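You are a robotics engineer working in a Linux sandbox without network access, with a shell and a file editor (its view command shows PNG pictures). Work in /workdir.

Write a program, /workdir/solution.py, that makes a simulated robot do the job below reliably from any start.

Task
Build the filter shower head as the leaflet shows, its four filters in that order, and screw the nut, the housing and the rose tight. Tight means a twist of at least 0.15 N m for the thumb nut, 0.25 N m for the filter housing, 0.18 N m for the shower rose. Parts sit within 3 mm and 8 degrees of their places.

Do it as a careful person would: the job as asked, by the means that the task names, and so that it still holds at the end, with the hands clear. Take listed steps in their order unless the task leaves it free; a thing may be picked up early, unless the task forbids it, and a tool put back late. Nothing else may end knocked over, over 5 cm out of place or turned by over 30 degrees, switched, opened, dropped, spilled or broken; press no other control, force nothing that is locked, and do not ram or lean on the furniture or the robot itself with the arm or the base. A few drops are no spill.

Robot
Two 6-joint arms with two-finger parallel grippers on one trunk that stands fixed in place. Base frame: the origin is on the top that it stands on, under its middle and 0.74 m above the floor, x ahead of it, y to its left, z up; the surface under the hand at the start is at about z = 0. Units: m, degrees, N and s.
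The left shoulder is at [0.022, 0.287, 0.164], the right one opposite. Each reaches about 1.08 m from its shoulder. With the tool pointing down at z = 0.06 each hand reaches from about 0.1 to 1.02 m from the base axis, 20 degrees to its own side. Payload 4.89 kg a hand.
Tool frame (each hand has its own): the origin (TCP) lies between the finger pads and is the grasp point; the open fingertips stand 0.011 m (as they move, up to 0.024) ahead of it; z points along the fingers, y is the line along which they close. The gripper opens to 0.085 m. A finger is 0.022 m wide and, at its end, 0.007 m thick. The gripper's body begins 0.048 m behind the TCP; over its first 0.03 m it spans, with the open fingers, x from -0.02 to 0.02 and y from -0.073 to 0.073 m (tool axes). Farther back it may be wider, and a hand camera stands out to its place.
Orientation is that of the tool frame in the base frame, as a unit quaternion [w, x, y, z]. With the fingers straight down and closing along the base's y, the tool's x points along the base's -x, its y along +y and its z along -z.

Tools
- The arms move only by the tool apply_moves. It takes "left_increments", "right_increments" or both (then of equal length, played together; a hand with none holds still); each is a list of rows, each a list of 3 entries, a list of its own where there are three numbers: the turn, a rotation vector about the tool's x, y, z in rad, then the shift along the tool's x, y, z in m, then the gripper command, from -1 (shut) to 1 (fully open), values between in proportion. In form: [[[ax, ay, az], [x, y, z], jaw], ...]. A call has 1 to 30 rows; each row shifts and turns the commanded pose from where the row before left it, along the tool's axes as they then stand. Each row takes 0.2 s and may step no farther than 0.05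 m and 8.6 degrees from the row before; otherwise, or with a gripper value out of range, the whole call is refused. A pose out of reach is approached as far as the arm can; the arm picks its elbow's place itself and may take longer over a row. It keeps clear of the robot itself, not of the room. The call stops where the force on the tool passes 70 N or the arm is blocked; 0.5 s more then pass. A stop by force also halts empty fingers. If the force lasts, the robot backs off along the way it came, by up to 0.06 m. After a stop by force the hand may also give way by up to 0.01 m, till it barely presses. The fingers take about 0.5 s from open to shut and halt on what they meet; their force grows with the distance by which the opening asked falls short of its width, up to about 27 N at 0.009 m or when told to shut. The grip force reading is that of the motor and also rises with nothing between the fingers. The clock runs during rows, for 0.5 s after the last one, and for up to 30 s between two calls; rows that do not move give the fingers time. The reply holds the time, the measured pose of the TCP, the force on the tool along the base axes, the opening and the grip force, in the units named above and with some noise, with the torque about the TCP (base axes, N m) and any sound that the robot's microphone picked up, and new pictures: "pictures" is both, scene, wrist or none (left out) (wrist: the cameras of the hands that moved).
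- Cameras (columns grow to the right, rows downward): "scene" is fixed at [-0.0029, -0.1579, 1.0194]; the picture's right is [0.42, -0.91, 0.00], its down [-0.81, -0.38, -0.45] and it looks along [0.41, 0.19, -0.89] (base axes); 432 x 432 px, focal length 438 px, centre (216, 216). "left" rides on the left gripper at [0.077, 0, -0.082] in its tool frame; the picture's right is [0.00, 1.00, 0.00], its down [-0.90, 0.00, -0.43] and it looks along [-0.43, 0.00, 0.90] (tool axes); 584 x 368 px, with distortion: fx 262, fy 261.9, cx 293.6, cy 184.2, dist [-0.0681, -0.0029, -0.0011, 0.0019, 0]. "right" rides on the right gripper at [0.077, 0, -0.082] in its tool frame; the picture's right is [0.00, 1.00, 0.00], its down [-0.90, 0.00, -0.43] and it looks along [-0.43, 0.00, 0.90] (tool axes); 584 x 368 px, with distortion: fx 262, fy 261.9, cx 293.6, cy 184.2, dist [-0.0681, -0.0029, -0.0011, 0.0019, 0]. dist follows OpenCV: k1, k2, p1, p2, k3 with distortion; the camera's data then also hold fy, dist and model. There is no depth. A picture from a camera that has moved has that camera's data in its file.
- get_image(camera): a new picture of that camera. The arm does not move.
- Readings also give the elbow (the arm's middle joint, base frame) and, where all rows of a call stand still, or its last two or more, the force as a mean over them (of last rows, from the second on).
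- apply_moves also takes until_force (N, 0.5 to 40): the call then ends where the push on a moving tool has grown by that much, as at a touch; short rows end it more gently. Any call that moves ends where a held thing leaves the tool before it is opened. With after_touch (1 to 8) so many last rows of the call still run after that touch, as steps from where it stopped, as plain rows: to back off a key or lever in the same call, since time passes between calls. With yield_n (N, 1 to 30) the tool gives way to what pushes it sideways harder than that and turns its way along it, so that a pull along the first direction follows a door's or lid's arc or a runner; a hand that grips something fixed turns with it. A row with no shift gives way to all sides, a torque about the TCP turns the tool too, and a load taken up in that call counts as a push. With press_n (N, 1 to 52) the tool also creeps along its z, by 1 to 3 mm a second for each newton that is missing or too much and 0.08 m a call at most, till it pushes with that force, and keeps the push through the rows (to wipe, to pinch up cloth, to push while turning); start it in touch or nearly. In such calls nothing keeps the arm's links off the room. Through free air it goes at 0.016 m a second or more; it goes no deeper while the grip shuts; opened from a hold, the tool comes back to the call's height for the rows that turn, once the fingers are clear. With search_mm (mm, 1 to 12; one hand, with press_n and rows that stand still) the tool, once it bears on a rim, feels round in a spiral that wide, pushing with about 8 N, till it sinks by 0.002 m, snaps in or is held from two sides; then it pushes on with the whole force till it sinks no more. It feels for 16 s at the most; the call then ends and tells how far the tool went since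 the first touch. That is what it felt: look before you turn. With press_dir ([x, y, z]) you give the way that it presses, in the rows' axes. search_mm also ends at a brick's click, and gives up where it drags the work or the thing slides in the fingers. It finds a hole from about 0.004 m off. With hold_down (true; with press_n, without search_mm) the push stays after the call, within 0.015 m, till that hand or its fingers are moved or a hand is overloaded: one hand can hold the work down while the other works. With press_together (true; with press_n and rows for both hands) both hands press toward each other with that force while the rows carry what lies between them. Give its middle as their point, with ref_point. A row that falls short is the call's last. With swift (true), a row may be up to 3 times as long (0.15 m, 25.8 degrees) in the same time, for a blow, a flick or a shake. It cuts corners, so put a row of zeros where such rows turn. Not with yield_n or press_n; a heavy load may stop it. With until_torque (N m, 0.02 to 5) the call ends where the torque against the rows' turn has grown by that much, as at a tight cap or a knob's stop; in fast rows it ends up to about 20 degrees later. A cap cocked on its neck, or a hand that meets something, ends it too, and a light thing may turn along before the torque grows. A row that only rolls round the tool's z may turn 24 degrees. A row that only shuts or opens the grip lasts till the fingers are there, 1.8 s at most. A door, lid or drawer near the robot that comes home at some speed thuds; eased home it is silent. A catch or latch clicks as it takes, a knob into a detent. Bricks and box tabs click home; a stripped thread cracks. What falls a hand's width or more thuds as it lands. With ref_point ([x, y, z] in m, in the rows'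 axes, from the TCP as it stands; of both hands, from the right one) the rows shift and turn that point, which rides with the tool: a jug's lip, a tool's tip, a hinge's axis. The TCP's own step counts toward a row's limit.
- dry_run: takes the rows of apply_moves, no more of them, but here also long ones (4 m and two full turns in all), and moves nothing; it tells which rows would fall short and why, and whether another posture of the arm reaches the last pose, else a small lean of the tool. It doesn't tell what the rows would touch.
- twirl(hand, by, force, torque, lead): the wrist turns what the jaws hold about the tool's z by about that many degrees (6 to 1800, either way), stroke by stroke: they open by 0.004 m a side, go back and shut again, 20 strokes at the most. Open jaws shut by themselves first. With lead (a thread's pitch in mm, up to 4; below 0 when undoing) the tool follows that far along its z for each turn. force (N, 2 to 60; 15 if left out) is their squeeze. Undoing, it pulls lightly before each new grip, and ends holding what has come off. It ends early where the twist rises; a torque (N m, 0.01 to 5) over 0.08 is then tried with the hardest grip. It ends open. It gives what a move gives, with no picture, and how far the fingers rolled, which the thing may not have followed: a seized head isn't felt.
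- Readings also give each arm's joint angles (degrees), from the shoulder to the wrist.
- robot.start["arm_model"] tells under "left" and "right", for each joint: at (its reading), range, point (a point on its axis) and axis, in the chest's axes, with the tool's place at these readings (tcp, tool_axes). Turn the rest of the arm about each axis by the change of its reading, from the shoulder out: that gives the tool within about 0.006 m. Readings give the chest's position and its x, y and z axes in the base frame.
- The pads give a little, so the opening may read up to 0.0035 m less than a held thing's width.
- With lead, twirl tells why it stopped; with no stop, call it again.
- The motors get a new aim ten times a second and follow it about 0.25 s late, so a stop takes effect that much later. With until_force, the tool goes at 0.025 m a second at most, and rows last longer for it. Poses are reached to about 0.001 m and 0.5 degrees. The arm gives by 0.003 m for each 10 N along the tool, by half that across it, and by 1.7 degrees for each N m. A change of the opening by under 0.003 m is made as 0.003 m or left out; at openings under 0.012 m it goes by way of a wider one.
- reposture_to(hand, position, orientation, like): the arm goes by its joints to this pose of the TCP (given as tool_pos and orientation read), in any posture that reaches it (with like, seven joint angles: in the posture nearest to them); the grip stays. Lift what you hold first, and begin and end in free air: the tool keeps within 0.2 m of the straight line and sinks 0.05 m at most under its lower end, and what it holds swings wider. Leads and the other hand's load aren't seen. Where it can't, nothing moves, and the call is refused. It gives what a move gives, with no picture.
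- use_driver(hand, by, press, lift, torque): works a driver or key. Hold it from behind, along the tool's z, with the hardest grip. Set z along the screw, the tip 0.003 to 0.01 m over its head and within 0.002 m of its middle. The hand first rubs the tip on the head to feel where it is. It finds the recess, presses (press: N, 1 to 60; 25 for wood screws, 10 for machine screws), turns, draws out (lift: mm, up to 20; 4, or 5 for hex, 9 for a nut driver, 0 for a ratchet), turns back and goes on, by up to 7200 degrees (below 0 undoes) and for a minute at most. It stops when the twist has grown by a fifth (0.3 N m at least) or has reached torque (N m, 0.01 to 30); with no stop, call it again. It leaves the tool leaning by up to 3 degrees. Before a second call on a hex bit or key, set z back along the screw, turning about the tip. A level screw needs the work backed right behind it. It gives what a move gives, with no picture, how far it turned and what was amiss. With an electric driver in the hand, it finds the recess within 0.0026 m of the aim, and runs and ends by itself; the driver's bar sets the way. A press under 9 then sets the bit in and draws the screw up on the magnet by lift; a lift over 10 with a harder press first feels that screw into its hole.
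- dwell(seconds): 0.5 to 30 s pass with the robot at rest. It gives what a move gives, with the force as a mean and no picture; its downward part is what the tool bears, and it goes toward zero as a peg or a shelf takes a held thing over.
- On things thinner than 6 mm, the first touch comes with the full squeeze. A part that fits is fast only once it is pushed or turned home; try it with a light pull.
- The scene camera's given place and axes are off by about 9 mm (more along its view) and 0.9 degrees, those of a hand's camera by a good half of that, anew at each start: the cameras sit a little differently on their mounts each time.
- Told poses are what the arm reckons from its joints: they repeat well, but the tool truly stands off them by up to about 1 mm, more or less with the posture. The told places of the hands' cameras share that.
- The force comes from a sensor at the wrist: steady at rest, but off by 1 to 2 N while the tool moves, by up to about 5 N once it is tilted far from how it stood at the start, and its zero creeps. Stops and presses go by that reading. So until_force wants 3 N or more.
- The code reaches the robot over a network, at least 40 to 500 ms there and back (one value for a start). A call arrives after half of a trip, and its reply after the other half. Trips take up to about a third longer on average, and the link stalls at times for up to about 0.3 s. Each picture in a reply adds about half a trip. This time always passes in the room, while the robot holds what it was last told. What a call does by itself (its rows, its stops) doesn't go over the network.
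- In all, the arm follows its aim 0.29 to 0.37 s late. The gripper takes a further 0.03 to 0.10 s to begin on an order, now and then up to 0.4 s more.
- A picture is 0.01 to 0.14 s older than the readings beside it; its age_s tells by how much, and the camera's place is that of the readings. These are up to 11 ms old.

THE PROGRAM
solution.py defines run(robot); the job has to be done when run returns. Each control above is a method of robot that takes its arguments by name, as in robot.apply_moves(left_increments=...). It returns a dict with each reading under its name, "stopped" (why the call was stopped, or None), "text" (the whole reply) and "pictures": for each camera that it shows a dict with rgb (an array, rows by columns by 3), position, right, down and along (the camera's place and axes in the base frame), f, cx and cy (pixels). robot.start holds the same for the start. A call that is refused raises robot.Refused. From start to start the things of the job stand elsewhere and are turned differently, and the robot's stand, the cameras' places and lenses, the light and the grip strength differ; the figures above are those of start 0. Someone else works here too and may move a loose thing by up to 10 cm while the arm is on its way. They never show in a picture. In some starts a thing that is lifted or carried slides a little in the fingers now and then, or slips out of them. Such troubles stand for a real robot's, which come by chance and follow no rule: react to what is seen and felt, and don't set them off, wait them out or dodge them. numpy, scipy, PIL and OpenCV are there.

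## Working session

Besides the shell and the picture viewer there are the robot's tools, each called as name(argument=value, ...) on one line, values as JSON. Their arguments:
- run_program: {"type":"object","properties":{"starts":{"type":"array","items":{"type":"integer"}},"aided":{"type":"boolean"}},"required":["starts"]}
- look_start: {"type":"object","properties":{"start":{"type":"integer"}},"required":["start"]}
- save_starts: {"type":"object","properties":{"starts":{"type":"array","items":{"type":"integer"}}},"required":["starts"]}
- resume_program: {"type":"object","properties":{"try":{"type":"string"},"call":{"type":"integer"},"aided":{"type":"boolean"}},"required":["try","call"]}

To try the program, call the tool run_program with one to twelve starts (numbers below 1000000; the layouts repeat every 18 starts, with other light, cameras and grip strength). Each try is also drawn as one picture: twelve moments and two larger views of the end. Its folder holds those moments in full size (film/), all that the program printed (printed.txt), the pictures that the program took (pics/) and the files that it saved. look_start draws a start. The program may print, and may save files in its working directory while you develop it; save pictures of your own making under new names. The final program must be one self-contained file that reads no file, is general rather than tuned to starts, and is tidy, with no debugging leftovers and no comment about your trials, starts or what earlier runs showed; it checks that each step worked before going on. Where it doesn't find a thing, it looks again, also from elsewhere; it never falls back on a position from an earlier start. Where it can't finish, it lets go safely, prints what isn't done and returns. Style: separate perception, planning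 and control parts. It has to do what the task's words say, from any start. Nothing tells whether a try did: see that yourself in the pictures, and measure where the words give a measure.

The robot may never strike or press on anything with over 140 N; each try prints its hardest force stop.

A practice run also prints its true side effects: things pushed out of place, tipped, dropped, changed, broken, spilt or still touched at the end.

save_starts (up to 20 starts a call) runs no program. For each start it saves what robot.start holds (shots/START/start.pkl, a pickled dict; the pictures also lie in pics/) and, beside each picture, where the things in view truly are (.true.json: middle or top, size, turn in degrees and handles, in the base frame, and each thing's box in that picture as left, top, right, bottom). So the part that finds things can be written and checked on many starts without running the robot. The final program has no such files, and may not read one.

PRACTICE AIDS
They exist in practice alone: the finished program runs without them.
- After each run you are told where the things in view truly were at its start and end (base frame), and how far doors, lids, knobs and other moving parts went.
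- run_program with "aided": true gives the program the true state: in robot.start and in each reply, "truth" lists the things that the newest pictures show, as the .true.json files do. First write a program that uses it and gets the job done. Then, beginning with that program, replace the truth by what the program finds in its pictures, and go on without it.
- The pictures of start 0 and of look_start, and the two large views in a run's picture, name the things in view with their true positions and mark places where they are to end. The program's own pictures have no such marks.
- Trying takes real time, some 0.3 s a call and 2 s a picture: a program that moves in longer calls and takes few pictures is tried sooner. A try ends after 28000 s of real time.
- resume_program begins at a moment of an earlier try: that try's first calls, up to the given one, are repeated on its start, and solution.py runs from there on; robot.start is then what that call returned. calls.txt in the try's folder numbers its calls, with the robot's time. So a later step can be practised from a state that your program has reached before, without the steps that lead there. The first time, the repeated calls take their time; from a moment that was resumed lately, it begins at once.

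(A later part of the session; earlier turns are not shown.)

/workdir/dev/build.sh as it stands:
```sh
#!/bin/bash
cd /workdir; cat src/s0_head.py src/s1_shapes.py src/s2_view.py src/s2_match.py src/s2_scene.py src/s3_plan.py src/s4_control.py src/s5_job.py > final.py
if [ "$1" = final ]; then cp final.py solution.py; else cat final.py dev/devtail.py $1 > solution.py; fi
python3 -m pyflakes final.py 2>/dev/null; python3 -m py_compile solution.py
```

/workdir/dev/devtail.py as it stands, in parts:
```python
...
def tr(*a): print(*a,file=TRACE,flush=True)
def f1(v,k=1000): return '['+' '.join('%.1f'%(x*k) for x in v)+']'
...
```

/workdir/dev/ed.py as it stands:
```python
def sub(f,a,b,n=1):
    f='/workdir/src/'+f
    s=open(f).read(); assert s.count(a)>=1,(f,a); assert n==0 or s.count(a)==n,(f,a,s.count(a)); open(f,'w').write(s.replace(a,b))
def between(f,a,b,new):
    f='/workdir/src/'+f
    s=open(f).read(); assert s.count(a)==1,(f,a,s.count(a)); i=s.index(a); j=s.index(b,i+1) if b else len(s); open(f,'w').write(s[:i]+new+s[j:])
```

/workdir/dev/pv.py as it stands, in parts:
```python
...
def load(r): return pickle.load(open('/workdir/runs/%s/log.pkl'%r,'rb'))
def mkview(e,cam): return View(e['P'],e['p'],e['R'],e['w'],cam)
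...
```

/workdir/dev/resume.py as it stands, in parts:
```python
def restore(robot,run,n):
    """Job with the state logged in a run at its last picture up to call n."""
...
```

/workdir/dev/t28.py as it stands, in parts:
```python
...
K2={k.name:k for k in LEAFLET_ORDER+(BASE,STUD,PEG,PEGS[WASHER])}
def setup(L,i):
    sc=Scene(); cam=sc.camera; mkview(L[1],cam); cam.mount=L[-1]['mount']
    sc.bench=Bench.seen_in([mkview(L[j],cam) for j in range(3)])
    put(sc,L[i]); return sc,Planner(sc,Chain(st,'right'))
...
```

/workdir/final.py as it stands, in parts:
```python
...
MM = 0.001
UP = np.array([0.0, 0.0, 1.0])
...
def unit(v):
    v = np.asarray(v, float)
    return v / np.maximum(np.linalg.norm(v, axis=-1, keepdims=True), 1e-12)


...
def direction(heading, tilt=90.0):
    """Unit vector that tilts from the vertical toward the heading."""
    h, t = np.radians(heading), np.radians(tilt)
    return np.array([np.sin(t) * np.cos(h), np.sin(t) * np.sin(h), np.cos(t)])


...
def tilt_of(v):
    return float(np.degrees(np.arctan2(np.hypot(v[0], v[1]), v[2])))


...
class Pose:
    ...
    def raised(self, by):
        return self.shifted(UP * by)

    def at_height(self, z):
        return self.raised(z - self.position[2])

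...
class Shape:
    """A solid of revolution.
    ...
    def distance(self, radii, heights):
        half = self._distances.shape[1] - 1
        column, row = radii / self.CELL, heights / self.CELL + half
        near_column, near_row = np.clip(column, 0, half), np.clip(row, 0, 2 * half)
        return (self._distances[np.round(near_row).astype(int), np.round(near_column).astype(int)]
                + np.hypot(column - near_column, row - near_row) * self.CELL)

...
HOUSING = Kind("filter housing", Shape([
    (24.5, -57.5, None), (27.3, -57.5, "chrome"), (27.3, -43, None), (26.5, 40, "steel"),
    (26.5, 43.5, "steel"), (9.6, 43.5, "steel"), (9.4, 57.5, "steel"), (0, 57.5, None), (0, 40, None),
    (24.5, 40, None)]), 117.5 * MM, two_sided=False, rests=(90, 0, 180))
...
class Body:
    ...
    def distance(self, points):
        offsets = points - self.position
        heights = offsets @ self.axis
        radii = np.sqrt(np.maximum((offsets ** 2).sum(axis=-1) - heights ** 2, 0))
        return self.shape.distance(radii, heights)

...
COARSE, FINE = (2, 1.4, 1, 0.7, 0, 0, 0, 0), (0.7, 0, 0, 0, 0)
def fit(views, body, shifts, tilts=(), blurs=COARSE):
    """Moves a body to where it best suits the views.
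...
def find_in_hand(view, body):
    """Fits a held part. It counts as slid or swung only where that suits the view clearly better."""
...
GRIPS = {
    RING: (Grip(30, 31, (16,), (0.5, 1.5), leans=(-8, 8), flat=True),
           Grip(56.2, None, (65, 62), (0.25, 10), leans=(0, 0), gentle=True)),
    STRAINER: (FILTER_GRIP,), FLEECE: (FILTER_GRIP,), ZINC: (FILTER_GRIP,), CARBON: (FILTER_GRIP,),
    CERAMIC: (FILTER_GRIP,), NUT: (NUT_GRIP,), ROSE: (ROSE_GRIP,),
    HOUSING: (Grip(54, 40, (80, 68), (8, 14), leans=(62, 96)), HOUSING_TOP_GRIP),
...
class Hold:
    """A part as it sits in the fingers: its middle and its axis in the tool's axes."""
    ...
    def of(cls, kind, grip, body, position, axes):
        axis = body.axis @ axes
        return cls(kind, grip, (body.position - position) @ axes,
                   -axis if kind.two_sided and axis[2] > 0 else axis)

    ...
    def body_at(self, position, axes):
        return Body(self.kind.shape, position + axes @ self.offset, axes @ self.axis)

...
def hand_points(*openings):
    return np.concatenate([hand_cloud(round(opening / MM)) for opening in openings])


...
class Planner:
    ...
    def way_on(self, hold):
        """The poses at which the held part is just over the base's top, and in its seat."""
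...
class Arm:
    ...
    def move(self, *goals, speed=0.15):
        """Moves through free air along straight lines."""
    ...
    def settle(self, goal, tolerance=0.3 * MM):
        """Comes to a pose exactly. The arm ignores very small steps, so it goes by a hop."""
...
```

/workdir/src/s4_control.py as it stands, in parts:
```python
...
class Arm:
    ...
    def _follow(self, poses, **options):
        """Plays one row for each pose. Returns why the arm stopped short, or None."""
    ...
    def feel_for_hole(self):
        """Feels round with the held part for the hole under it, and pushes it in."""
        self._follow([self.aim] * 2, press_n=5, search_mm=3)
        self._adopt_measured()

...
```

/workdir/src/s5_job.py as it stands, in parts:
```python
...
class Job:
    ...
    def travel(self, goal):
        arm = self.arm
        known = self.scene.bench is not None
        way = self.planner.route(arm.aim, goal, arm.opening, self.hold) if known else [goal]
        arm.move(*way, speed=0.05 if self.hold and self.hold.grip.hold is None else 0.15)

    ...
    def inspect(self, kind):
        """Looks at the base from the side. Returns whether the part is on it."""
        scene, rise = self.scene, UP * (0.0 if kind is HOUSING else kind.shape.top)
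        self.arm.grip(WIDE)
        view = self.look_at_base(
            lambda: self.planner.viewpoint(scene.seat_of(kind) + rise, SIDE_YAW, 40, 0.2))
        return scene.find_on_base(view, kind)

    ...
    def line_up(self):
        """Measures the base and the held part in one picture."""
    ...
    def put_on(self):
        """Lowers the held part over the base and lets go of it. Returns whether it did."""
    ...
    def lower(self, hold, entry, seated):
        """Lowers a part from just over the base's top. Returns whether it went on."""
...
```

View /workdir/v/a.png

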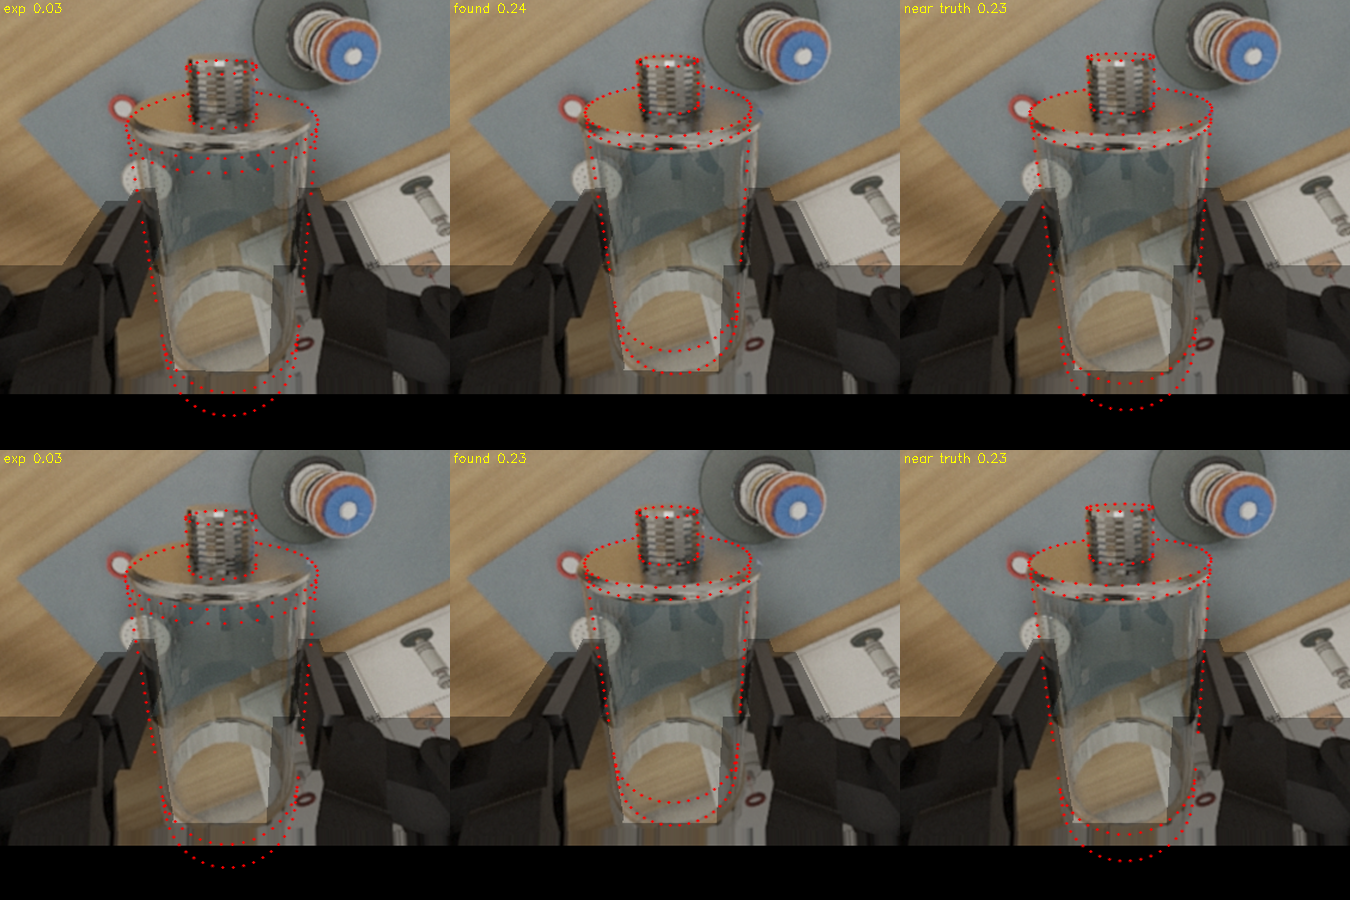

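```bash
cd /workdir && cat > dev/t41.py <<'EOF'
# replay the in-hand fits against the truth
exec(open('/workdir/dev/t28.py').read().split("if __name__")[0])
from multiprocessing import Pool
if os.path.exists('/workdir/dev/x41.py'): exec(open('/workdir/dev/x41.py').read())
def one(r):
    try: L=load(r)
    except Exception: return []
    if len(L)<12 or L[0]["tag"]!="get_ready": return []
    sc,pl=setup(L,0); out=[]; h=None; pt=None; bias=None
    for i,e in enumerate(L):
        if not e['hold']: h=None; pt=None; continue
        kind=K2[e['hold'][0]]; t=e['truth'].get(kind.name)
        if h is None: h=Hold(kind,GRIPS[kind][0],*e['hold'][1:])
        v=mkview(e,sc.camera); ex=h.body_at(e['p'],e['R']); b=find_in_hand(v,ex)
        fingers=v.tool_position+hand_points(v.opening)[:,:3]@v.tool_axes.T
        if b.match<0.7*kind.least_match or b.distance(fingers).min()>4*MM: b=ex
        h=Hold.of(kind,h.grip,b,e['p'],e['R'])
        if not t: continue
        T=(np.array(t['centre'])-e['p'])@e['R']*1000
        if np.linalg.norm(T)>80: continue
        tb=tilt_of(b.axis); tt=t['tilt']
        if kind.two_sided: tb=min(tb,180-tb); tt=min(tt,180-tt)
        out.append((r,i,kind.name,h.offset*1000-T,tb-tt,b.match,None if pt is None else T-pt,T)); pt=T
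    return out
if __name__=='__main__':
    R=[r for r in sorted(os.listdir('/workdir/runs')) if r[:3] in sys.argv[1:]]
    A=sum(Pool(2).map(one,R),[])
    for r,i,n,d,dt,m,s,T in A:
        bad=np.abs(d).max()>3.5 or abs(dt)>5; slid=s is not None and np.linalg.norm(s)>2.5
        if bad or slid: print(r[4:],'L%d'%i,n[:9],'BAD' if bad else '   ','err',d.round(1),'dt%.0f m%.2f'%(dt,m),'slide',None if s is None else s.round(1),'T',T.round(1))
    print(len(A))
EOF
export OMP_NUM_THREADS=1 OPENBLAS_NUM_THREADS=1; time python3 dev/t41.py 032 035 036 037 038 039 040 041 044 045 > /tmp/a.txt; cat /tmp/a.txt
```

```text
start252 L22 sealing r BAD err [ -0.3  -0.3 -13.5] dt0 m0.00 slide None T [ 0.1  0.3 38.2]
start252 L29 sealing r BAD err [ -0.   -0.4 -14.2] dt0 m0.00 slide None T [-0.3  0.4 39. ]
start252 L36 sealing r BAD err [ -0.4  -0.4 -13.8] dt0 m0.00 slide None T [ 1.   0.4 38.9]
start252 L68 ceramic f BAD err [-3.6  0.5  2.4] dt9 m0.45 slide None T [ 2.6  0.1 16.9]
start252 L69 ceramic f BAD err [-4.1  0.3  2.8] dt9 m0.55 slide [ 0.4 -0.4 -0.4] T [ 3.  -0.3 16.5]
start257 L15 sealing r BAD err [  0.5  -0.7 -13.5] dt0 m0.00 slide None T [-0.7  0.7 38.8]
start272 L53 filter ho BAD err [-1.5  1.3  4.3] dt-0 m0.29 slide [-0.2  0.5 -0.6] T [0.7 0.1 7.5]
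start278 L56 ceramic f     err [ 3.3  1.3 -2.6] dt-3 m0.55 slide [ 0.7 -0.4  3.3] T [ 2.2  0.1 18.6]
start278 L72 filter ho BAD err [-0.2  0.9  4.9] dt-0 m0.25 slide None T [-1.5  0.1  5.7]
start278 L73 filter ho BAD err [-0.5  1.9  4.7] dt-0 m0.32 slide [ 0.3 -0.3  0.2] T [-1.2 -0.1  5.9]
start278 L74 filter ho BAD err [-0.7  1.6  5.3] dt-0 m0.29 slide [-0.3  0.1 -0.6] T [-1.5 -0.   5.3]
start278 L75 filter ho BAD err [-1.   1.2  4.7] dt0 m0.24 slide [-1.8  0.4  4.3] T [-3.3  0.3  9.6]
start278 L86 shower ro     err [ 2.8  1.6 -3.3] dt0 m0.27 slide [-0.3  0.4  3.3] T [-0.2  0.1 14.8]
start279 L49 zinc filt BAD err [ 2.5  0.6 -3.6] dt0 m0.55 slide [-0.3  0.5  3.9] T [ 0.8  0.3 19.2]
start299 L39 ceramic f BAD err [-4.2  1.1  2.4] dt8 m0.47 slide None T [ 2.6 -0.2 15.6]
start299 L40 ceramic f BAD err [-3.9  1.2  2.4] dt9 m0.52 slide [-0.3 -0.2  0. ] T [ 2.2 -0.4 15.6]
start299 L51 filter ho     err [-1.5  1.6  0.2] dt2 m0.27 slide [ 0.6 -0.5  4.9] T [ 1.3 -0.1 12.3]
start302 L35 carbon fi BAD err [ 1.9 -0.8 -3.7] dt-1 m0.58 slide [0.9 0.  4. ] T [ 0.7 -0.  19.2]
start305 L39 carbon fi BAD err [-2.  -0.   4.3] dt-4 m0.48 slide [-1.5  0.2 -3. ] T [-2.  -0.4 13.3]
start305 L62 filter ho BAD err [-0.2  0.5  3.7] dt-0 m0.19 slide None T [-1.  -0.3  8.3]
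start305 L63 filter ho BAD err [-0.5 -0.   3.9] dt-0 m0.32 slide [ 0.4  0.  -0.2] T [-0.6 -0.2  8.1]
start305 L74 shower ro     err [-0.   0.3  1.5] dt0 m0.24 slide [-0.6 -0.2  3.9] T [ 0.1 -0.1 17. ]
start321 L59 filter ho     err [ 0.1 -0.4  2.8] dt1 m0.25 slide [-4.1 -0.5  3.3] T [-4.5 -0.3 10.9]
start331 L52 filter ho BAD err [-2.2 -1.3 10.8] dt-3 m0.24 slide [ 0.5 -0.3  3.1] T [ 1.6 -0.3 10.7]
start331 L53 filter ho BAD err [-2.3 -1.6 10.2] dt-2 m0.23 slide [-0.   0.3  0.6] T [ 1.6 -0.  11.3]
start331 L54 filter ho BAD err [-2.1 -1.8 10.7] dt-3 m0.23 slide [-0.1  0.3 -0.5] T [ 1.4  0.2 10.8]
726
real	0m39.793s
user	1m12.608s
sys	0m2.884s
```

```bash
cd /workdir && cat > dev/x41.py <<'EOF'
MODE=os.environ.get('MODE','')
if 'g' in MODE:
    _sight=Shape.sight; RI=float(os.environ.get('RI',24.5))
    @lru_cache(maxsize=None)
    def sight(self,tilt,distance):
        e,t,p=_sight(self,tilt,distance)
        if self is HOUSING.shape:
            eye=direction(0,tilt)*distance; r=RI*MM
            if eye[0]>r*1.2:
                a=np.arccos(r/eye[0]); hs=np.linspace(-43,38,22)*MM
                x=np.array([[r*np.cos(a),s*r*np.sin(a),h] for s in (1,-1) for h in hs],np.float32)
                e=np.r_[e,x]; t=np.r_[t,np.tile(np.float32([0,0,1]),(len(x),1))]
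        return e,t,p
    Shape.sight=sight
if 'p' in MODE:
    def find_in_hand(view, body):
        sideways, closing, ahead = view.tool_axes.T
        swing = np.cross(closing, body.axis); play=closing*MM*(0.3 if body.shape is HOUSING.shape and 'y' in MODE else 1)
        leeway = [sideways * 3 * MM, play, ahead * 3 * MM]
        fine=[sideways*MM,play,ahead*MM]
        kept = fit([view], body, [sideways * MM, play])
        kept = replace(kept, match=max(kept.match, fit([view], body, fine).match))
        slid = fit([view], fit([view], body, leeway), fine, (), FINE)
        swung = fit([view], fit([view], body, leeway, [swing * 0.2]), fine,
                    [swing * 0.05, closing * 0.02], FINE)
        def credit(pair):
            return pair[0].match*pair[1]/(1+(np.linalg.norm(pair[0].position-body.position)/(12*MM))**4)
        return max((kept, 1.0), (slid, 0.84), (swung, 0.74), key=credit)[0]
EOF
sed -i "s/        if h is None: h=Hold/        if os.environ.get('ONLY') and kind is not HOUSING: continue\n        if h is None: h=Hold/; s/    print(len(A))/    print(len(A),'rms',np.sqrt(np.mean([a[3]**2 for a in A],axis=0)),'mean',np.mean([a[3] for a in A],axis=0))/" dev/t41.py
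export OMP_NUM_THREADS=1 OPENBLAS_NUM_THREADS=1; for m in x g p py gp gpy; do echo "== $m"; ONLY=1 MODE=$m python3 dev/t41.py 032 035 036 037 038 039 040 041 044 045; done
```

```text
== x
start272 L53 filter ho BAD err [-1.5  1.3  4.3] dt-0 m0.29 slide [-0.2  0.5 -0.6] T [0.7 0.1 7.5]
start278 L72 filter ho BAD err [-0.2  0.9  4.9] dt-0 m0.25 slide None T [-1.5  0.1  5.7]
start278 L73 filter ho BAD err [-0.5  1.9  4.7] dt-0 m0.32 slide [ 0.3 -0.3  0.2] T [-1.2 -0.1  5.9]
start278 L74 filter ho BAD err [-0.7  1.6  5.3] dt-0 m0.29 slide [-0.3  0.1 -0.6] T [-1.5 -0.   5.3]
start278 L75 filter ho BAD err [-1.   1.2  4.7] dt0 m0.24 slide [-1.8  0.4  4.3] T [-3.3  0.3  9.6]
start299 L51 filter ho     err [-1.5  1.6  0.2] dt2 m0.27 slide [ 0.6 -0.5  4.9] T [ 1.3 -0.1 12.3]
start305 L62 filter ho BAD err [-0.2  0.5  3.7] dt-0 m0.19 slide None T [-1.  -0.3  8.3]
start305 L63 filter ho BAD err [-0.5 -0.   3.9] dt-0 m0.32 slide [ 0.4  0.  -0.2] T [-0.6 -0.2  8.1]
start321 L59 filter ho     err [ 0.1 -0.4  2.8] dt1 m0.25 slide [-4.1 -0.5  3.3] T [-4.5 -0.3 10.9]
start331 L52 filter ho BAD err [-2.2 -1.3 10.8] dt-3 m0.24 slide [ 0.5 -0.3  3.1] T [ 1.6 -0.3 10.7]
start331 L53 filter ho BAD err [-2.3 -1.6 10.2] dt-2 m0.23 slide [-0.   0.3  0.6] T [ 1.6 -0.  11.3]
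start331 L54 filter ho BAD err [-2.1 -1.8 10.7] dt-3 m0.23 slide [-0.1  0.3 -0.5] T [ 1.4  0.2 10.8]
79 rms [0.88 0.95 2.61] mean [0.01 0.11 0.67]
== g
start252 L83 filter ho BAD err [-1.7 -0.8  3.7] dt-0 m0.21 slide [-0.9  0.4  0.5] T [-0.1  0.6  6.5]
start272 L52 filter ho BAD err [-2.3  0.7  4.1] dt0 m0.17 slide None T [ 1.  -0.3  8.1]
start272 L53 filter ho BAD err [-1.7  1.3  4.7] dt-0 m0.26 slide [-0.2  0.5 -0.6] T [0.7 0.1 7.5]
start273 L52 filter ho BAD err [-0.4  1.2  4.3] dt-0 m0.15 slide None T [-0.5 -0.2  5.7]
start273 L53 filter ho BAD err [-0.7  0.8  3.6] dt-0 m0.27 slide [0.4 0.3 0.7] T [-0.1  0.1  6.4]
start278 L72 filter ho BAD err [-0.1  0.9  4.8] dt-0 m0.23 slide None T [-1.5  0.1  5.7]
start278 L73 filter ho BAD err [-0.5  1.9  4.6] dt-0 m0.27 slide [ 0.3 -0.3  0.2] T [-1.2 -0.1  5.9]
start278 L74 filter ho BAD err [-0.6  1.6  5.2] dt-0 m0.25 slide [-0.3  0.1 -0.6] T [-1.5 -0.   5.3]
start278 L75 filter ho BAD err [-0.9  1.2  4.3] dt1 m0.23 slide [-1.8  0.4  4.3] T [-3.3  0.3  9.6]
start299 L51 filter ho BAD err [ 2.1  1.2 -5.5] dt0 m0.19 slide [ 0.6 -0.5  4.9] T [ 1.3 -0.1 12.3]
start305 L62 filter ho BAD err [-0.5  0.3  4.3] dt-0 m0.18 slide None T [-1.  -0.3  8.3]
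start305 L63 filter ho BAD err [-0.8 -0.2  4.5] dt-0 m0.28 slide [ 0.4  0.  -0.2] T [-0.6 -0.2  8.1]
start309 L53 filter ho BAD err [-0.5 -1.2  4. ] dt-0 m0.17 slide None T [-0.5  0.6  7.9]
start320 L59 filter ho BAD err [-1.   1.4  3.8] dt0 m0.19 slide None T [-0.5 -0.2  7.2]
start321 L57 filter ho BAD err [-0.3  1.8  3.7] dt-0 m0.22 slide None T [-0.6 -0.5  8. ]
start321 L58 filter ho BAD err [-0.4 -0.2  4.1] dt0 m0.23 slide [ 0.2  0.8 -0.4] T [-0.4  0.2  7.6]
start321 L59 filter ho BAD err [-1.5 -0.8  9.7] dt-2 m0.20 slide [-4.1 -0.5  3.3] T [-4.5 -0.3 10.9]
start331 L52 filter ho BAD err [-2.1 -1.3 10.4] dt-3 m0.22 slide [ 0.5 -0.3  3.1] T [ 1.6 -0.3 10.7]
start331 L53 filter ho BAD err [-3.4 -0.6  9.8] dt-2 m0.21 slide [-0.   0.3  0.6] T [ 1.6 -0.  11.3]
start331 L54 filter ho BAD err [-3.1 -1.7 10.3] dt-3 m0.22 slide [-0.1  0.3 -0.5] T [ 1.4  0.2 10.8]
79 rms [1.06 1.04 3.07] mean [-0.1   0.13  1.09]
== p
start272 L53 filter ho BAD err [-1.5  1.3  4.3] dt-0 m0.29 slide [-0.2  0.5 -0.6] T [0.7 0.1 7.5]
start278 L75 filter ho     err [-0.1  1.6  1.5] dt1 m0.23 slide [-1.8  0.4  4.3] T [-3.3  0.3  9.6]
start299 L51 filter ho BAD err [ 2.1  1.2 -5.5] dt0 m0.19 slide [ 0.6 -0.5  4.9] T [ 1.3 -0.1 12.3]
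start305 L62 filter ho BAD err [-0.2  0.5  3.7] dt-0 m0.18 slide None T [-1.  -0.3  8.3]
start305 L63 filter ho BAD err [-0.5 -0.1  3.9] dt-0 m0.32 slide [ 0.4  0.  -0.2] T [-0.6 -0.2  8.1]
start321 L59 filter ho     err [0.6 0.2 1.1] dt2 m0.25 slide [-4.1 -0.5  3.3] T [-4.5 -0.3 10.9]
start331 L52 filter ho     err [ 0.7  0.9 -3.3] dt-3 m0.18 slide [ 0.5 -0.3  3.1] T [ 1.6 -0.3 10.7]
79 rms [0.82 0.91 1.3 ] mean [ 0.25  0.18 -0.17]
== py
start253 L54 filter ho BAD err [-0.3 -1.4  4. ] dt0 m0.29 slide [ 0.4  1.1 -0.5] T [0.4 0.5 6.9]
start253 L55 filter ho BAD err [-0.7 -0.4  4.4] dt0 m0.28 slide [ 0.3 -0.9 -0.4] T [ 0.7 -0.4  6.5]
start272 L53 filter ho BAD err [-1.4  1.2  3.9] dt-0 m0.29 slide [-0.2  0.5 -0.6] T [0.7 0.1 7.5]
start278 L75 filter ho     err [0.1 1.3 0.7] dt1 m0.23 slide [-1.8  0.4  4.3] T [-3.3  0.3  9.6]
start279 L84 filter ho BAD err [-0.5  0.9  4.3] dt-1 m0.23 slide [-0.  -0.1 -0.8] T [-0.3  0.1  6.3]
start291 L57 filter ho BAD err [0.1 0.8 3.8] dt-0 m0.30 slide [-0.2  0.1 -0.4] T [-0.5  0.4  7.3]
start299 L51 filter ho     err [-1.4  0.6 -0.3] dt2 m0.24 slide [ 0.6 -0.5  4.9] T [ 1.3 -0.1 12.3]
start321 L59 filter ho     err [0.7 0.1 0.7] dt2 m0.25 slide [-4.1 -0.5  3.3] T [-4.5 -0.3 10.9]
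start331 L52 filter ho     err [ 0.7  0.9 -3.3] dt-3 m0.18 slide [ 0.5 -0.3  3.1] T [ 1.6 -0.3 10.7]
start331 L53 filter ho BAD err [ 0.6  0.8 -3.9] dt-2 m0.18 slide [-0.   0.3  0.6] T [ 1.6 -0.  11.3]
79 rms [0.84 0.78 1.5 ] mean [ 0.17  0.18 -0.04]
== gp
start252 L83 filter ho BAD err [-1.7 -0.8  3.6] dt-0 m0.21 slide [-0.9  0.4  0.5] T [-0.1  0.6  6.5]
start272 L52 filter ho BAD err [-2.2  0.6  4. ] dt0 m0.17 slide None T [ 1.  -0.3  8.1]
start272 L53 filter ho BAD err [-1.6  1.4  4.6] dt-0 m0.26 slide [-0.2  0.5 -0.6] T [0.7 0.1 7.5]
start278 L72 filter ho BAD err [-0.1  0.9  4.8] dt-0 m0.23 slide None T [-1.5  0.1  5.7]
start278 L73 filter ho BAD err [-0.4  1.9  4.6] dt-0 m0.27 slide [ 0.3 -0.3  0.2] T [-1.2 -0.1  5.9]
start278 L74 filter ho BAD err [-0.6  1.6  5.2] dt-0 m0.25 slide [-0.3  0.1 -0.6] T [-1.5 -0.   5.3]
start278 L75 filter ho BAD err [-0.7  0.9  3.9] dt1 m0.23 slide [-1.8  0.4  4.3] T [-3.3  0.3  9.6]
start299 L51 filter ho BAD err [ 2.1  1.2 -5.5] dt0 m0.19 slide [ 0.6 -0.5  4.9] T [ 1.3 -0.1 12.3]
start305 L62 filter ho BAD err [-0.5  0.3  4.3] dt-0 m0.18 slide None T [-1.  -0.3  8.3]
start305 L63 filter ho BAD err [-0.8 -0.2  4.5] dt-0 m0.27 slide [ 0.4  0.  -0.2] T [-0.6 -0.2  8.1]
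start309 L53 filter ho BAD err [-0.5 -1.2  3.9] dt-0 m0.17 slide None T [-0.5  0.6  7.9]
start320 L59 filter ho BAD err [-1.   1.4  3.8] dt0 m0.19 slide None T [-0.5 -0.2  7.2]
start321 L57 filter ho BAD err [-0.2  1.8  3.6] dt-0 m0.22 slide None T [-0.6 -0.5  8. ]
start321 L58 filter ho BAD err [-0.4 -0.3  4. ] dt0 m0.23 slide [ 0.2  0.8 -0.4] T [-0.4  0.2  7.6]
start321 L59 filter ho     err [ 0.1 -0.5  3. ] dt1 m0.23 slide [-4.1 -0.5  3.3] T [-4.5 -0.3 10.9]
start331 L52 filter ho     err [-0.4  0.2  1.8] dt-3 m0.20 slide [ 0.5 -0.3  3.1] T [ 1.6 -0.3 10.7]
79 rms [0.89 1.   2.01] mean [0.07 0.16 0.55]
== gpy
start252 L83 filter ho BAD err [-1.7 -0.8  3.6] dt-0 m0.21 slide [-0.9  0.4  0.5] T [-0.1  0.6  6.5]
start253 L53 filter ho BAD err [-0.7 -0.4  3.8] dt-0 m0.20 slide None T [-0.  -0.7  7.4]
start253 L54 filter ho BAD err [-0.5 -1.4  4.3] dt0 m0.25 slide [ 0.4  1.1 -0.5] T [0.4 0.5 6.9]
start253 L55 filter ho BAD err [-0.8 -0.2  4.7] dt0 m0.25 slide [ 0.3 -0.9 -0.4] T [ 0.7 -0.4  6.5]
start272 L52 filter ho BAD err [-2.2  0.6  4. ] dt0 m0.17 slide None T [ 1.  -0.3  8.1]
start272 L53 filter ho BAD err [-1.6  1.2  4.6] dt-0 m0.25 slide [-0.2  0.5 -0.6] T [0.7 0.1 7.5]
start278 L72 filter ho BAD err [-0.1  0.9  4.8] dt-0 m0.23 slide None T [-1.5  0.1  5.7]
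start278 L73 filter ho BAD err [-0.5  1.9  4.6] dt-0 m0.27 slide [ 0.3 -0.3  0.2] T [-1.2 -0.1  5.9]
start278 L74 filter ho BAD err [-0.6  1.7  5.2] dt-0 m0.25 slide [-0.3  0.1 -0.6] T [-1.5 -0.   5.3]
start278 L75 filter ho BAD err [-0.9  1.1  4.4] dt1 m0.23 slide [-1.8  0.4  4.3] T [-3.3  0.3  9.6]
start279 L84 filter ho BAD err [-0.7  0.7  4.9] dt-1 m0.20 slide [-0.  -0.1 -0.8] T [-0.3  0.1  6.3]
start291 L56 filter ho BAD err [-0.4  0.7  3.8] dt-0 m0.17 slide None T [-0.3  0.3  7.7]
start291 L57 filter ho BAD err [-0.1  0.9  4.2] dt-0 m0.27 slide [-0.2  0.1 -0.4] T [-0.5  0.4  7.3]
start299 L51 filter ho     err [-1.   0.3 -1.7] dt3 m0.19 slide [ 0.6 -0.5  4.9] T [ 1.3 -0.1 12.3]
start309 L53 filter ho BAD err [-0.5 -1.2  3.9] dt-0 m0.17 slide None T [-0.5  0.6  7.9]
start321 L59 filter ho     err [0.7 0.  0.6] dt2 m0.21 slide [-4.1 -0.5  3.3] T [-4.5 -0.3 10.9]
start331 L52 filter ho     err [ 0.7  1.  -3.3] dt-3 m0.19 slide [ 0.5 -0.3  3.1] T [ 1.6 -0.3 10.7]
79 rms [0.87 0.78 2.07] mean [-0.02  0.18  0.67]
```

```bash
cd /workdir && export OMP_NUM_THREADS=1 OPENBLAS_NUM_THREADS=1; for m in x p; do MODE=$m python3 dev/t41.py 032 035 036 037 038 039 040 041 044 045 | grep -v "filter ho" | grep -v "sealing r"; done
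```

```text
start252 L68 ceramic f BAD err [-3.6  0.5  2.4] dt9 m0.45 slide None T [ 2.6  0.1 16.9]
start252 L69 ceramic f BAD err [-4.1  0.3  2.8] dt9 m0.55 slide [ 0.4 -0.4 -0.4] T [ 3.  -0.3 16.5]
start278 L56 ceramic f     err [ 3.3  1.3 -2.6] dt-3 m0.55 slide [ 0.7 -0.4  3.3] T [ 2.2  0.1 18.6]
start278 L86 shower ro     err [ 2.8  1.6 -3.3] dt0 m0.27 slide [-0.3  0.4  3.3] T [-0.2  0.1 14.8]
start279 L49 zinc filt BAD err [ 2.5  0.6 -3.6] dt0 m0.55 slide [-0.3  0.5  3.9] T [ 0.8  0.3 19.2]
start299 L39 ceramic f BAD err [-4.2  1.1  2.4] dt8 m0.47 slide None T [ 2.6 -0.2 15.6]
start299 L40 ceramic f BAD err [-3.9  1.2  2.4] dt9 m0.52 slide [-0.3 -0.2  0. ] T [ 2.2 -0.4 15.6]
start302 L35 carbon fi BAD err [ 1.9 -0.8 -3.7] dt-1 m0.58 slide [0.9 0.  4. ] T [ 0.7 -0.  19.2]
start305 L39 carbon fi BAD err [-2.  -0.   4.3] dt-4 m0.48 slide [-1.5  0.2 -3. ] T [-2.  -0.4 13.3]
start305 L74 shower ro     err [-0.   0.3  1.5] dt0 m0.24 slide [-0.6 -0.2  3.9] T [ 0.1 -0.1 17. ]
726 rms [0.96 0.94 1.43] mean [0.16 0.09 0.09]
start252 L68 ceramic f BAD err [-3.6  0.5  2.4] dt9 m0.45 slide None T [ 2.6  0.1 16.9]
start252 L69 ceramic f BAD err [-4.1  0.3  2.8] dt9 m0.55 slide [ 0.4 -0.4 -0.4] T [ 3.  -0.3 16.5]
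start278 L56 ceramic f     err [ 3.3  1.3 -2.6] dt-3 m0.55 slide [ 0.7 -0.4  3.3] T [ 2.2  0.1 18.6]
start278 L86 shower ro     err [ 2.8  1.6 -3.3] dt0 m0.27 slide [-0.3  0.4  3.3] T [-0.2  0.1 14.8]
start279 L49 zinc filt BAD err [ 2.5  0.6 -3.6] dt0 m0.55 slide [-0.3  0.5  3.9] T [ 0.8  0.3 19.2]
start299 L39 ceramic f BAD err [-4.2  1.1  2.4] dt8 m0.47 slide None T [ 2.6 -0.2 15.6]
start299 L40 ceramic f BAD err [-3.9  1.2  2.4] dt9 m0.52 slide [-0.3 -0.2  0. ] T [ 2.2 -0.4 15.6]
start302 L35 carbon fi BAD err [ 1.9 -0.8 -3.7] dt-1 m0.58 slide [0.9 0.  4. ] T [ 0.7 -0.  19.2]
start305 L39 carbon fi BAD err [-2.  -0.   4.3] dt-4 m0.48 slide [-1.5  0.2 -3. ] T [-2.  -0.4 13.3]
start305 L74 shower ro     err [-0.1  0.3  1.5] dt0 m0.24 slide [-0.6 -0.2  3.9] T [ 0.1 -0.1 17. ]
726 rms [1.   0.94 1.14] mean [0.2  0.1  0.01]
```

```bash
cd /workdir && cat > /tmp/e.py <<'EOF'
exec(open('/workdir/dev/ed.py').read())
between('s2_scene.py','def find_in_hand(',None,'''def find_in_hand(view, body):
    """Fits a held part. It counts as slid or swung only where that suits the view clearly better."""
    sideways, closing, ahead = play = view.tool_axes.T * MM
    swing = np.cross(closing, body.axis) / MM
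    leeway = [sideways * 3, closing, ahead * 3]
    kept = fit([view], body, [sideways, closing])
    kept = replace(kept, match=max(kept.match, fit([view], body, play).match))
    slid = fit([view], fit([view], body, leeway), play, (), FINE)
    swung = fit([view], fit([view], body, leeway, [swing * 0.2]), play,
                [swing * 0.05, unit(closing) * 0.02], FINE)

    def credit(found, belief):
        slide = np.linalg.norm(found.position - body.position)
        return found.match * belief / (1 + (slide / (12 * MM)) ** 4)

    return max((kept, 1.0), (slid, 0.84), (swung, 0.74), key=lambda pair: credit(*pair))[0]
''')
sub('s4_control.py','''        """Feels round with the held part for the hole under it, and pushes it in."""
        self._follow([self.aim] * 2, press_n=5, search_mm=3)''','''        """Feels round with the held part for the hole under it, and pushes it down."""
        downward = [float(v) for v in -UP @ self._aim_axes]
        self._follow([self.aim] * 2, press_n=5, search_mm=3, press_dir=downward)''')
EOF
python3 /tmp/e.py; rm dev/x41.py; cat dev/resume.py dev/e24.py; sed -n 350,358p runs/045_start331/calls.txt | cut -c1-200; grep -h -A1 "search_mm" runs/04[0145]*/trace.txt | cut -c1-330 | head -60
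```

```text
def restore(robot,run,n):
    """Job with the state logged in a run at its last picture up to call n."""
    L=pickle.load(open('/workdir/runs/%s/log.pkl'%run,'rb')); j=Job(robot); sc=j.scene
    K={k.name:k for k in LEAFLET_ORDER+(BASE,STUD,PEG,PEGS[WASHER])}
    mk=lambda e: View(e['P'],e['p'],e['R'],e['w'],sc.camera)
    mk(L[0]); sc.camera.mount=L[-1]['mount']; sc.bench=Bench.seen_in([mk(e) for e in L[:3]])
    e=[e for e in L if e['n']<=n][-1]; sc.built=[K[x] for x in e['built']]
    for name,(p,a,m) in e['bodies'].items(): sc.keep(K[name],Body(K[name].shape,p,a,m))
    a=j.arm; a._adopt_measured(a.joints[0]-a.joints[-1])
    return j
def go_on(j,upto=None):
    try:
        for kind in LEAFLET_ORDER[len(j.scene.built):upto]: j.build_in(kind)
    except Setback as e: print('Stopped',e)
    j.stand_back()
exec(open('/workdir/dev/resume.py').read())
def screw_down(self, kind):
        arm, thread = self.arm, THREADS[kind]
        grip, seat = thread.grip, self.scene.seat_of(kind)
        rise = float(np.clip(self.scene.bodies[kind].position[2] - seat[2], 0, thread.length))
        seated = Pose(seat + UP * (grip.height - grip.depths[1] + fingertip(grip.width)))
        arm.grip(grip.approaches[0])
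        self.travel(seated.raised(rise + 40 * MM))
        first_yaw = arm.aim.yaw + arm.joints[-1] + 160
        arm.feel(-UP * 40 * MM, 4, 3 * MM)
        for stroke in range(int(thread.length / thread.pitch * 360 / 280) + 4):
            arm.roll(arm.aim.yaw - first_yaw)
            arm.settle(replace(seated.raised(rise), yaw=first_yaw), 0.5 * MM)
            slack = arm.twist(); t0=SPY.t
            self.close_on(grip)
            step = 12 if rise > 1.5 * thread.pitch else 6
            stop=arm.roll(280, thread.pitch, step, until_torque=0.5 * thread.torque, press_n=5)
            tr('   stroke',stroke,stop,'rise %.1f'%(rise*1000),f1(arm.position),f1(arm.aim.position),arm.force,arm.moment,'%.1fs'%(SPY.t-t0))
            arm._adopt_measured()
            if stop and tighten(self,thread, slack):
                self.tight.add(kind)
                break
            rise = max(0.0, rise - thread.pitch * (first_yaw - arm.aim.yaw) / 360)
            arm.grip(grip.width + 9 * MM)
        self.let_go(grip.width + 12 * MM)
def tighten(self, thread, slack):
        arm, shares = self.arm, [0.0]
        arm.grip(0.0)
        arm._follow([arm.aim.raised(-1.5*MM),arm.aim.raised(-3*MM)]); tr('    preload',f1(arm.position),arm.force,arm.moment)
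        while arm.joints[-1] < 168 and len(shares) < 24:
            _roll(arm,2.5, thread.pitch); tr('     step',f1(arm.position),arm.force,arm.moment)
            shares = sorted([*shares, (arm.moment[2] - slack) / thread.torque], reverse=True)
            if shares[0] > 2.4 or shares[1] > 1.8 or len(shares) > 7 and shares[1] < 0.5:
                break
        return sum(shares[:2]) > 2.8 or shares[0] > 2.4
def _run(robot):
    j=restore(robot,RUN,CALL)
    kind=LEAFLET_ORDER[len(j.scene.built)]
    j.inspect(kind); screw_down(j,kind); j.inspect(kind); tr(SPY.truth['filter base'])
RUN,CALL='041_start302',275
350 715.6 s apply_moves
351 717.9 s apply_moves
352 719.0 s apply_moves
353 723.9 s apply_moves
354 725.3 s apply_moves
355 728.0 s apply_moves
356 740.7 s apply_moves
357 742.2 s apply_moves
358 746.9 s apply_moves
    stop#178 {'press_n': 5, 'search_mm': 3} stopped in row 2 (right hand): it sank and bears again, or is held fro [323.6 -60.7 126.9] [0.9, 0.0, 0.9] [0.0, 0.03, 0.0] {'the right tool went since the first touch': [0.0001, -0.0008, -0.0001]}
  lower True below entry 60.3 over seat -0.3 [0.9 0.  0.9]
--
    stop#169 {'press_n': 5, 'search_mm': 3} stopped in row 2 (right hand): it sank and bears again, or is held fro [276.1 -61.1 115.5] [-0.3, -0.5, 1.8] [0.06, -0.02, 0.02] {'the right tool went since the first touch': [0.0, 0.0, -0.0148]}
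  lower True below entry 72.0 over seat 4.0 [-0.3 -0.5  1.8]
--
    stop#467 {'press_n': 5, 'search_mm': 3} stopped in row 2 (right hand): it sank and bears again, or is held fro [275.7 -65.8 196.7] [2.1, -0.9, 0.4] [-0.03, 0.03, 0.0] {'the right tool went since the first touch': [-0.0006, 0.0003, 0.0004]}
  lower True below entry 12.4 over seat 1.6 [ 2.1 -0.9  0.4]
--
    stop#213 {'press_n': 5, 'search_mm': 3} stopped in row 2 (right hand): it sank and bears again, or is held fro [327.7 -61.5 158.8] [0.3, -0.8, 1.2] [0.09, -0.01, -0.02] {'the right tool went since the first touch': [0.0016, -0.0014, -0.0297]}
  lower True below entry 31.2 over seat -3.2 [ 0.3 -0.8  1.2]
--
    stop#105 {'press_n': 5, 'search_mm': 3}  [328.0 -61.5 127.2] [-0.1, -0.1, 0.3] [0.04, 0.0, 0.04] {'the right tool went since the first touch': [0.0001, -0.0003, -0.0595]}
  lower True below entry 72.8 over seat 11.2 [-0.1 -0.5 -0.1]
--
    stop#182 {'press_n': 5, 'search_mm': 3} stopped in row 2 (right hand): it sank and bears again, or is held fro [325.0 -60.5 147.3] [-0.7, 0.0, 1.0] [0.0, -0.08, 0.0] {'the right tool went since the first touch': [-0.0013, 0.0009, -0.0425]}
  lower True below entry 40.2 over seat 3.8 [-0.7  0.   1. ]
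--
    stop#197 {'press_n': 5, 'search_mm': 3}  [322.7 -58.3 142.2] [-1.6, 0.1, 6.0] [-0.13, -0.15, -0.02] {'the right tool went since the first touch': [0.0028, -0.0015, -0.0435]}
  lower True below entry 46.6 over seat -2.6 [-1.6  0.1  6. ]
--
    stop#157 {'press_n': 5, 'search_mm': 3} stopped in row 2 (right hand): it sank and bears again, or is held fro [323.7 -59.4 128.2] [1.3, -0.5, 0.2] [-0.01, 0.06, 0.02] {'the right tool went since the first touch': [-0.001, 0.0, 0.0]}
  lower True below entry 60.0 over seat 0.0 [ 1.3 -0.5  0.2]
--
    stop#218 {'press_n': 5, 'search_mm': 3} stopped in row 2 (right hand): it sank and bears again, or is held fro [325.9 -60.5 160.9] [-1.1, -0.2, 0.8] [0.05, -0.02, 0.0] {'the right tool went since the first touch': [0.0014, -0.0006, -0.0002]}
  lower True below entry 28.6 over seat -0.6 [-1.1 -0.2  0.8]
--
    stop#389 {'press_n': 5, 'search_mm': 3}  [323.4 -60.8 218.2] [-0.9, -0.9, -2.3] [-0.27, 0.04, -0.06] {'the right tool went since the first touch': [-0.0017, 0.0018, 0.0046]}
  lower False below entry 2.9 over seat 89.1 [-0.9 -0.9 -2.3]
--
    stop#99 {'press_n': 5, 'search_mm': 3} stopped in row 2 (right hand): it sank and bears again, or is held fro [323.8 -60.5 116.1] [0.6, -0.7, 0.0] [0.08, 0.01, -0.01] {'the right tool went since the first touch': [-0.001, -0.001, 0.0]}
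  lower True below entry 72.8 over seat 11.2 [ 0.6 -0.7  0. ]
--
    stop#271 {'press_n': 5, 'search_mm': 3} stopped in row 2 (right hand): it sank and bears again, or is held fro [326.6 -61.5 128.3] [-1.6, 2.9, 0.1] [-0.01, -0.05, 0.0] {'the right tool went since the first touch': [0.0, -0.0005, 0.0]}
  lower True below entry 59.6 over seat 0.4 [-1.6  2.9  0.1]
--
    stop#331 {'press_n': 5, 'search_mm': 3} stopped in row 2 (right hand): it sank and bears again, or is held fro [325.0 -60.4 161.3] [1.3, 2.5, 0.2] [-0.04, -0.1, 0.0] {'the right tool went since the first touch': [-0.0014, 0.0, 0.0001]}
  lower True below entry 28.1 over seat -0.1 [1.3 2.5 0.2]
--
    stop#194 {'press_n': 5, 'search_mm': 3} stopped in row 2 (right hand): it sank and bears again, or is held fro [325.6 -59.8 143.3] [-0.9, -0.8, 0.6] [0.02, 0.07, 0.03] {'the right tool went since the first touch': [0.0015, -0.0002, 0.0]}
  lower True below entry 44.6 over seat -0.6 [-0.9 -0.8  0.6]
--
    stop#356 {'press_n': 5, 'search_mm': 3}  [299.7 -7.7 220.1] [-1.7, 1.3, -6.3] [0.85, 0.14, -0.08] {}
  lower False below entry 2.0 over seat 90.0 [-1.7  1.3 -6.3]
--
    stop#366 {'press_n': 5, 'search_mm': 3}  [300.5 -7.0 220.1] [-1.7, 1.5, -5.8] [0.79, 0.12, -0.07] {}
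  lower False below entry 2.2 over seat 89.8 [-1.7  1.5 -5.8]
--
    stop#376 {'press_n': 5, 'search_mm': 3}  [300.3 -7.4 219.7] [-1.5, 1.6, -5.7] [0.77, 0.12, -0.03] {}
  lower False below entry 2.6 over seat 89.4 [-1.5  1.6 -5.7]
```

```bash
cd /workdir && cat > dev/e26.py <<'EOF'
exec(open('/workdir/dev/resume.py').read())
def _run(robot):
    j=restore(robot,'045_start331',349); arm=j.arm; sc=j.scene
    sc.bodies.pop(HOUSING,None); arm.jaw=40*MM
    j.hold=Hold(HOUSING,GRIPS[HOUSING][0],np.array([0.4,0.6,7.4])*MM,np.array([1,0,-0.003]))
    j.line_up(); true=j.hold
    for err in ((0,0,11),(0,0,7),(0,5.5,0)):
        hold=replace(true,offset=np.array([1.6,-0.2,10.8])*MM+np.array(err)*MM)
        entry,seated=j.planner.way_on(hold)
        j.travel(entry.raised(20*MM)); arm.settle(entry.raised(4*MM)); tr('ERR',err,f1(arm.position))
        j.lower(hold,entry,seated); tr(f1(arm.position),arm.aim.yaw,arm.aim.lean)
        arm.move(arm.aim.at_height(entry.position[2]+10*MM),speed=0.03)
        j.line_up()
    j.put_on(); j.inspect(HOUSING)
EOF
dev/build.sh dev/e26.py
```

```text
(no output)
```

resume_program(try="045_start331", call=349, aided=true)

```text
start 331: the program ran to its end; ended at 904 s after 52 calls; force stops 0; side effects: none; picture: runs/046_start331/film.png
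truly, at the start (base frame, m): sealing ring middle [0.295, 0.08, 0.023], turned -90.0 degrees; strainer middle [0.442, -0.076, 0.016], turned -78.0 degrees; fleece filter middle [0.36, 0.2, 0.02], turned -123.0 degrees; zinc filter middle [0.48, 0.137, 0.02], turned 50.0 degrees; carbon filter middle [0.295, 0.175, 0.02], turned -90.0 degrees; ceramic filter middle [0.471, 0.234, 0.02], turned 99.0 degrees; washer middle [0.295, -0.275, 0.023], turned -90.0 degrees; thumb nut middle [0.324, -0.367, 0.018], turned 22.0 degrees; filter housing middle [0.47, -0.176, 0.039], turned -174.0 degrees; shower rose middle [0.374, -0.293, 0.033], turned 29.0 degrees; shower head leaflet middle [0.64, -0.06, 0.133], turned -90.0 degrees; filter base middle [0.325, -0.06, 0.088], turned -90.0 degrees; shower parts board middle [0.375, -0.06, 0.012], turned -90.0 degrees
truly, at the end (base frame, m): sealing ring middle [0.325, -0.06, 0.07], turned -108.0 degrees; strainer middle [0.325, -0.059, 0.084], turned -77.0 degrees; fleece filter middle [0.326, -0.06, 0.096], turned -143.0 degrees; zinc filter middle [0.325, -0.06, 0.112], turned 29.0 degrees; carbon filter middle [0.325, -0.06, 0.128], turned -109.0 degrees; ceramic filter middle [0.325, -0.059, 0.144], turned 83.0 degrees; washer middle [0.295, -0.275, 0.023], turned -90.0 degrees; thumb nut middle [0.325, -0.059, 0.157], turned -25.0 degrees; filter housing middle [0.325, -0.06, 0.135], turned -52.0 degrees; shower rose middle [0.374, -0.293, 0.033], turned 29.0 degrees; filter base middle [0.325, -0.059, 0.088], turned -90.0 degrees; shower parts board middle [0.375, -0.06, 0.012], turned -90.0 degrees; shower head leaflet middle [0.64, -0.06, 0.133], turned -90.0 degrees
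calls 52 pics 6 t904 cpu2
```

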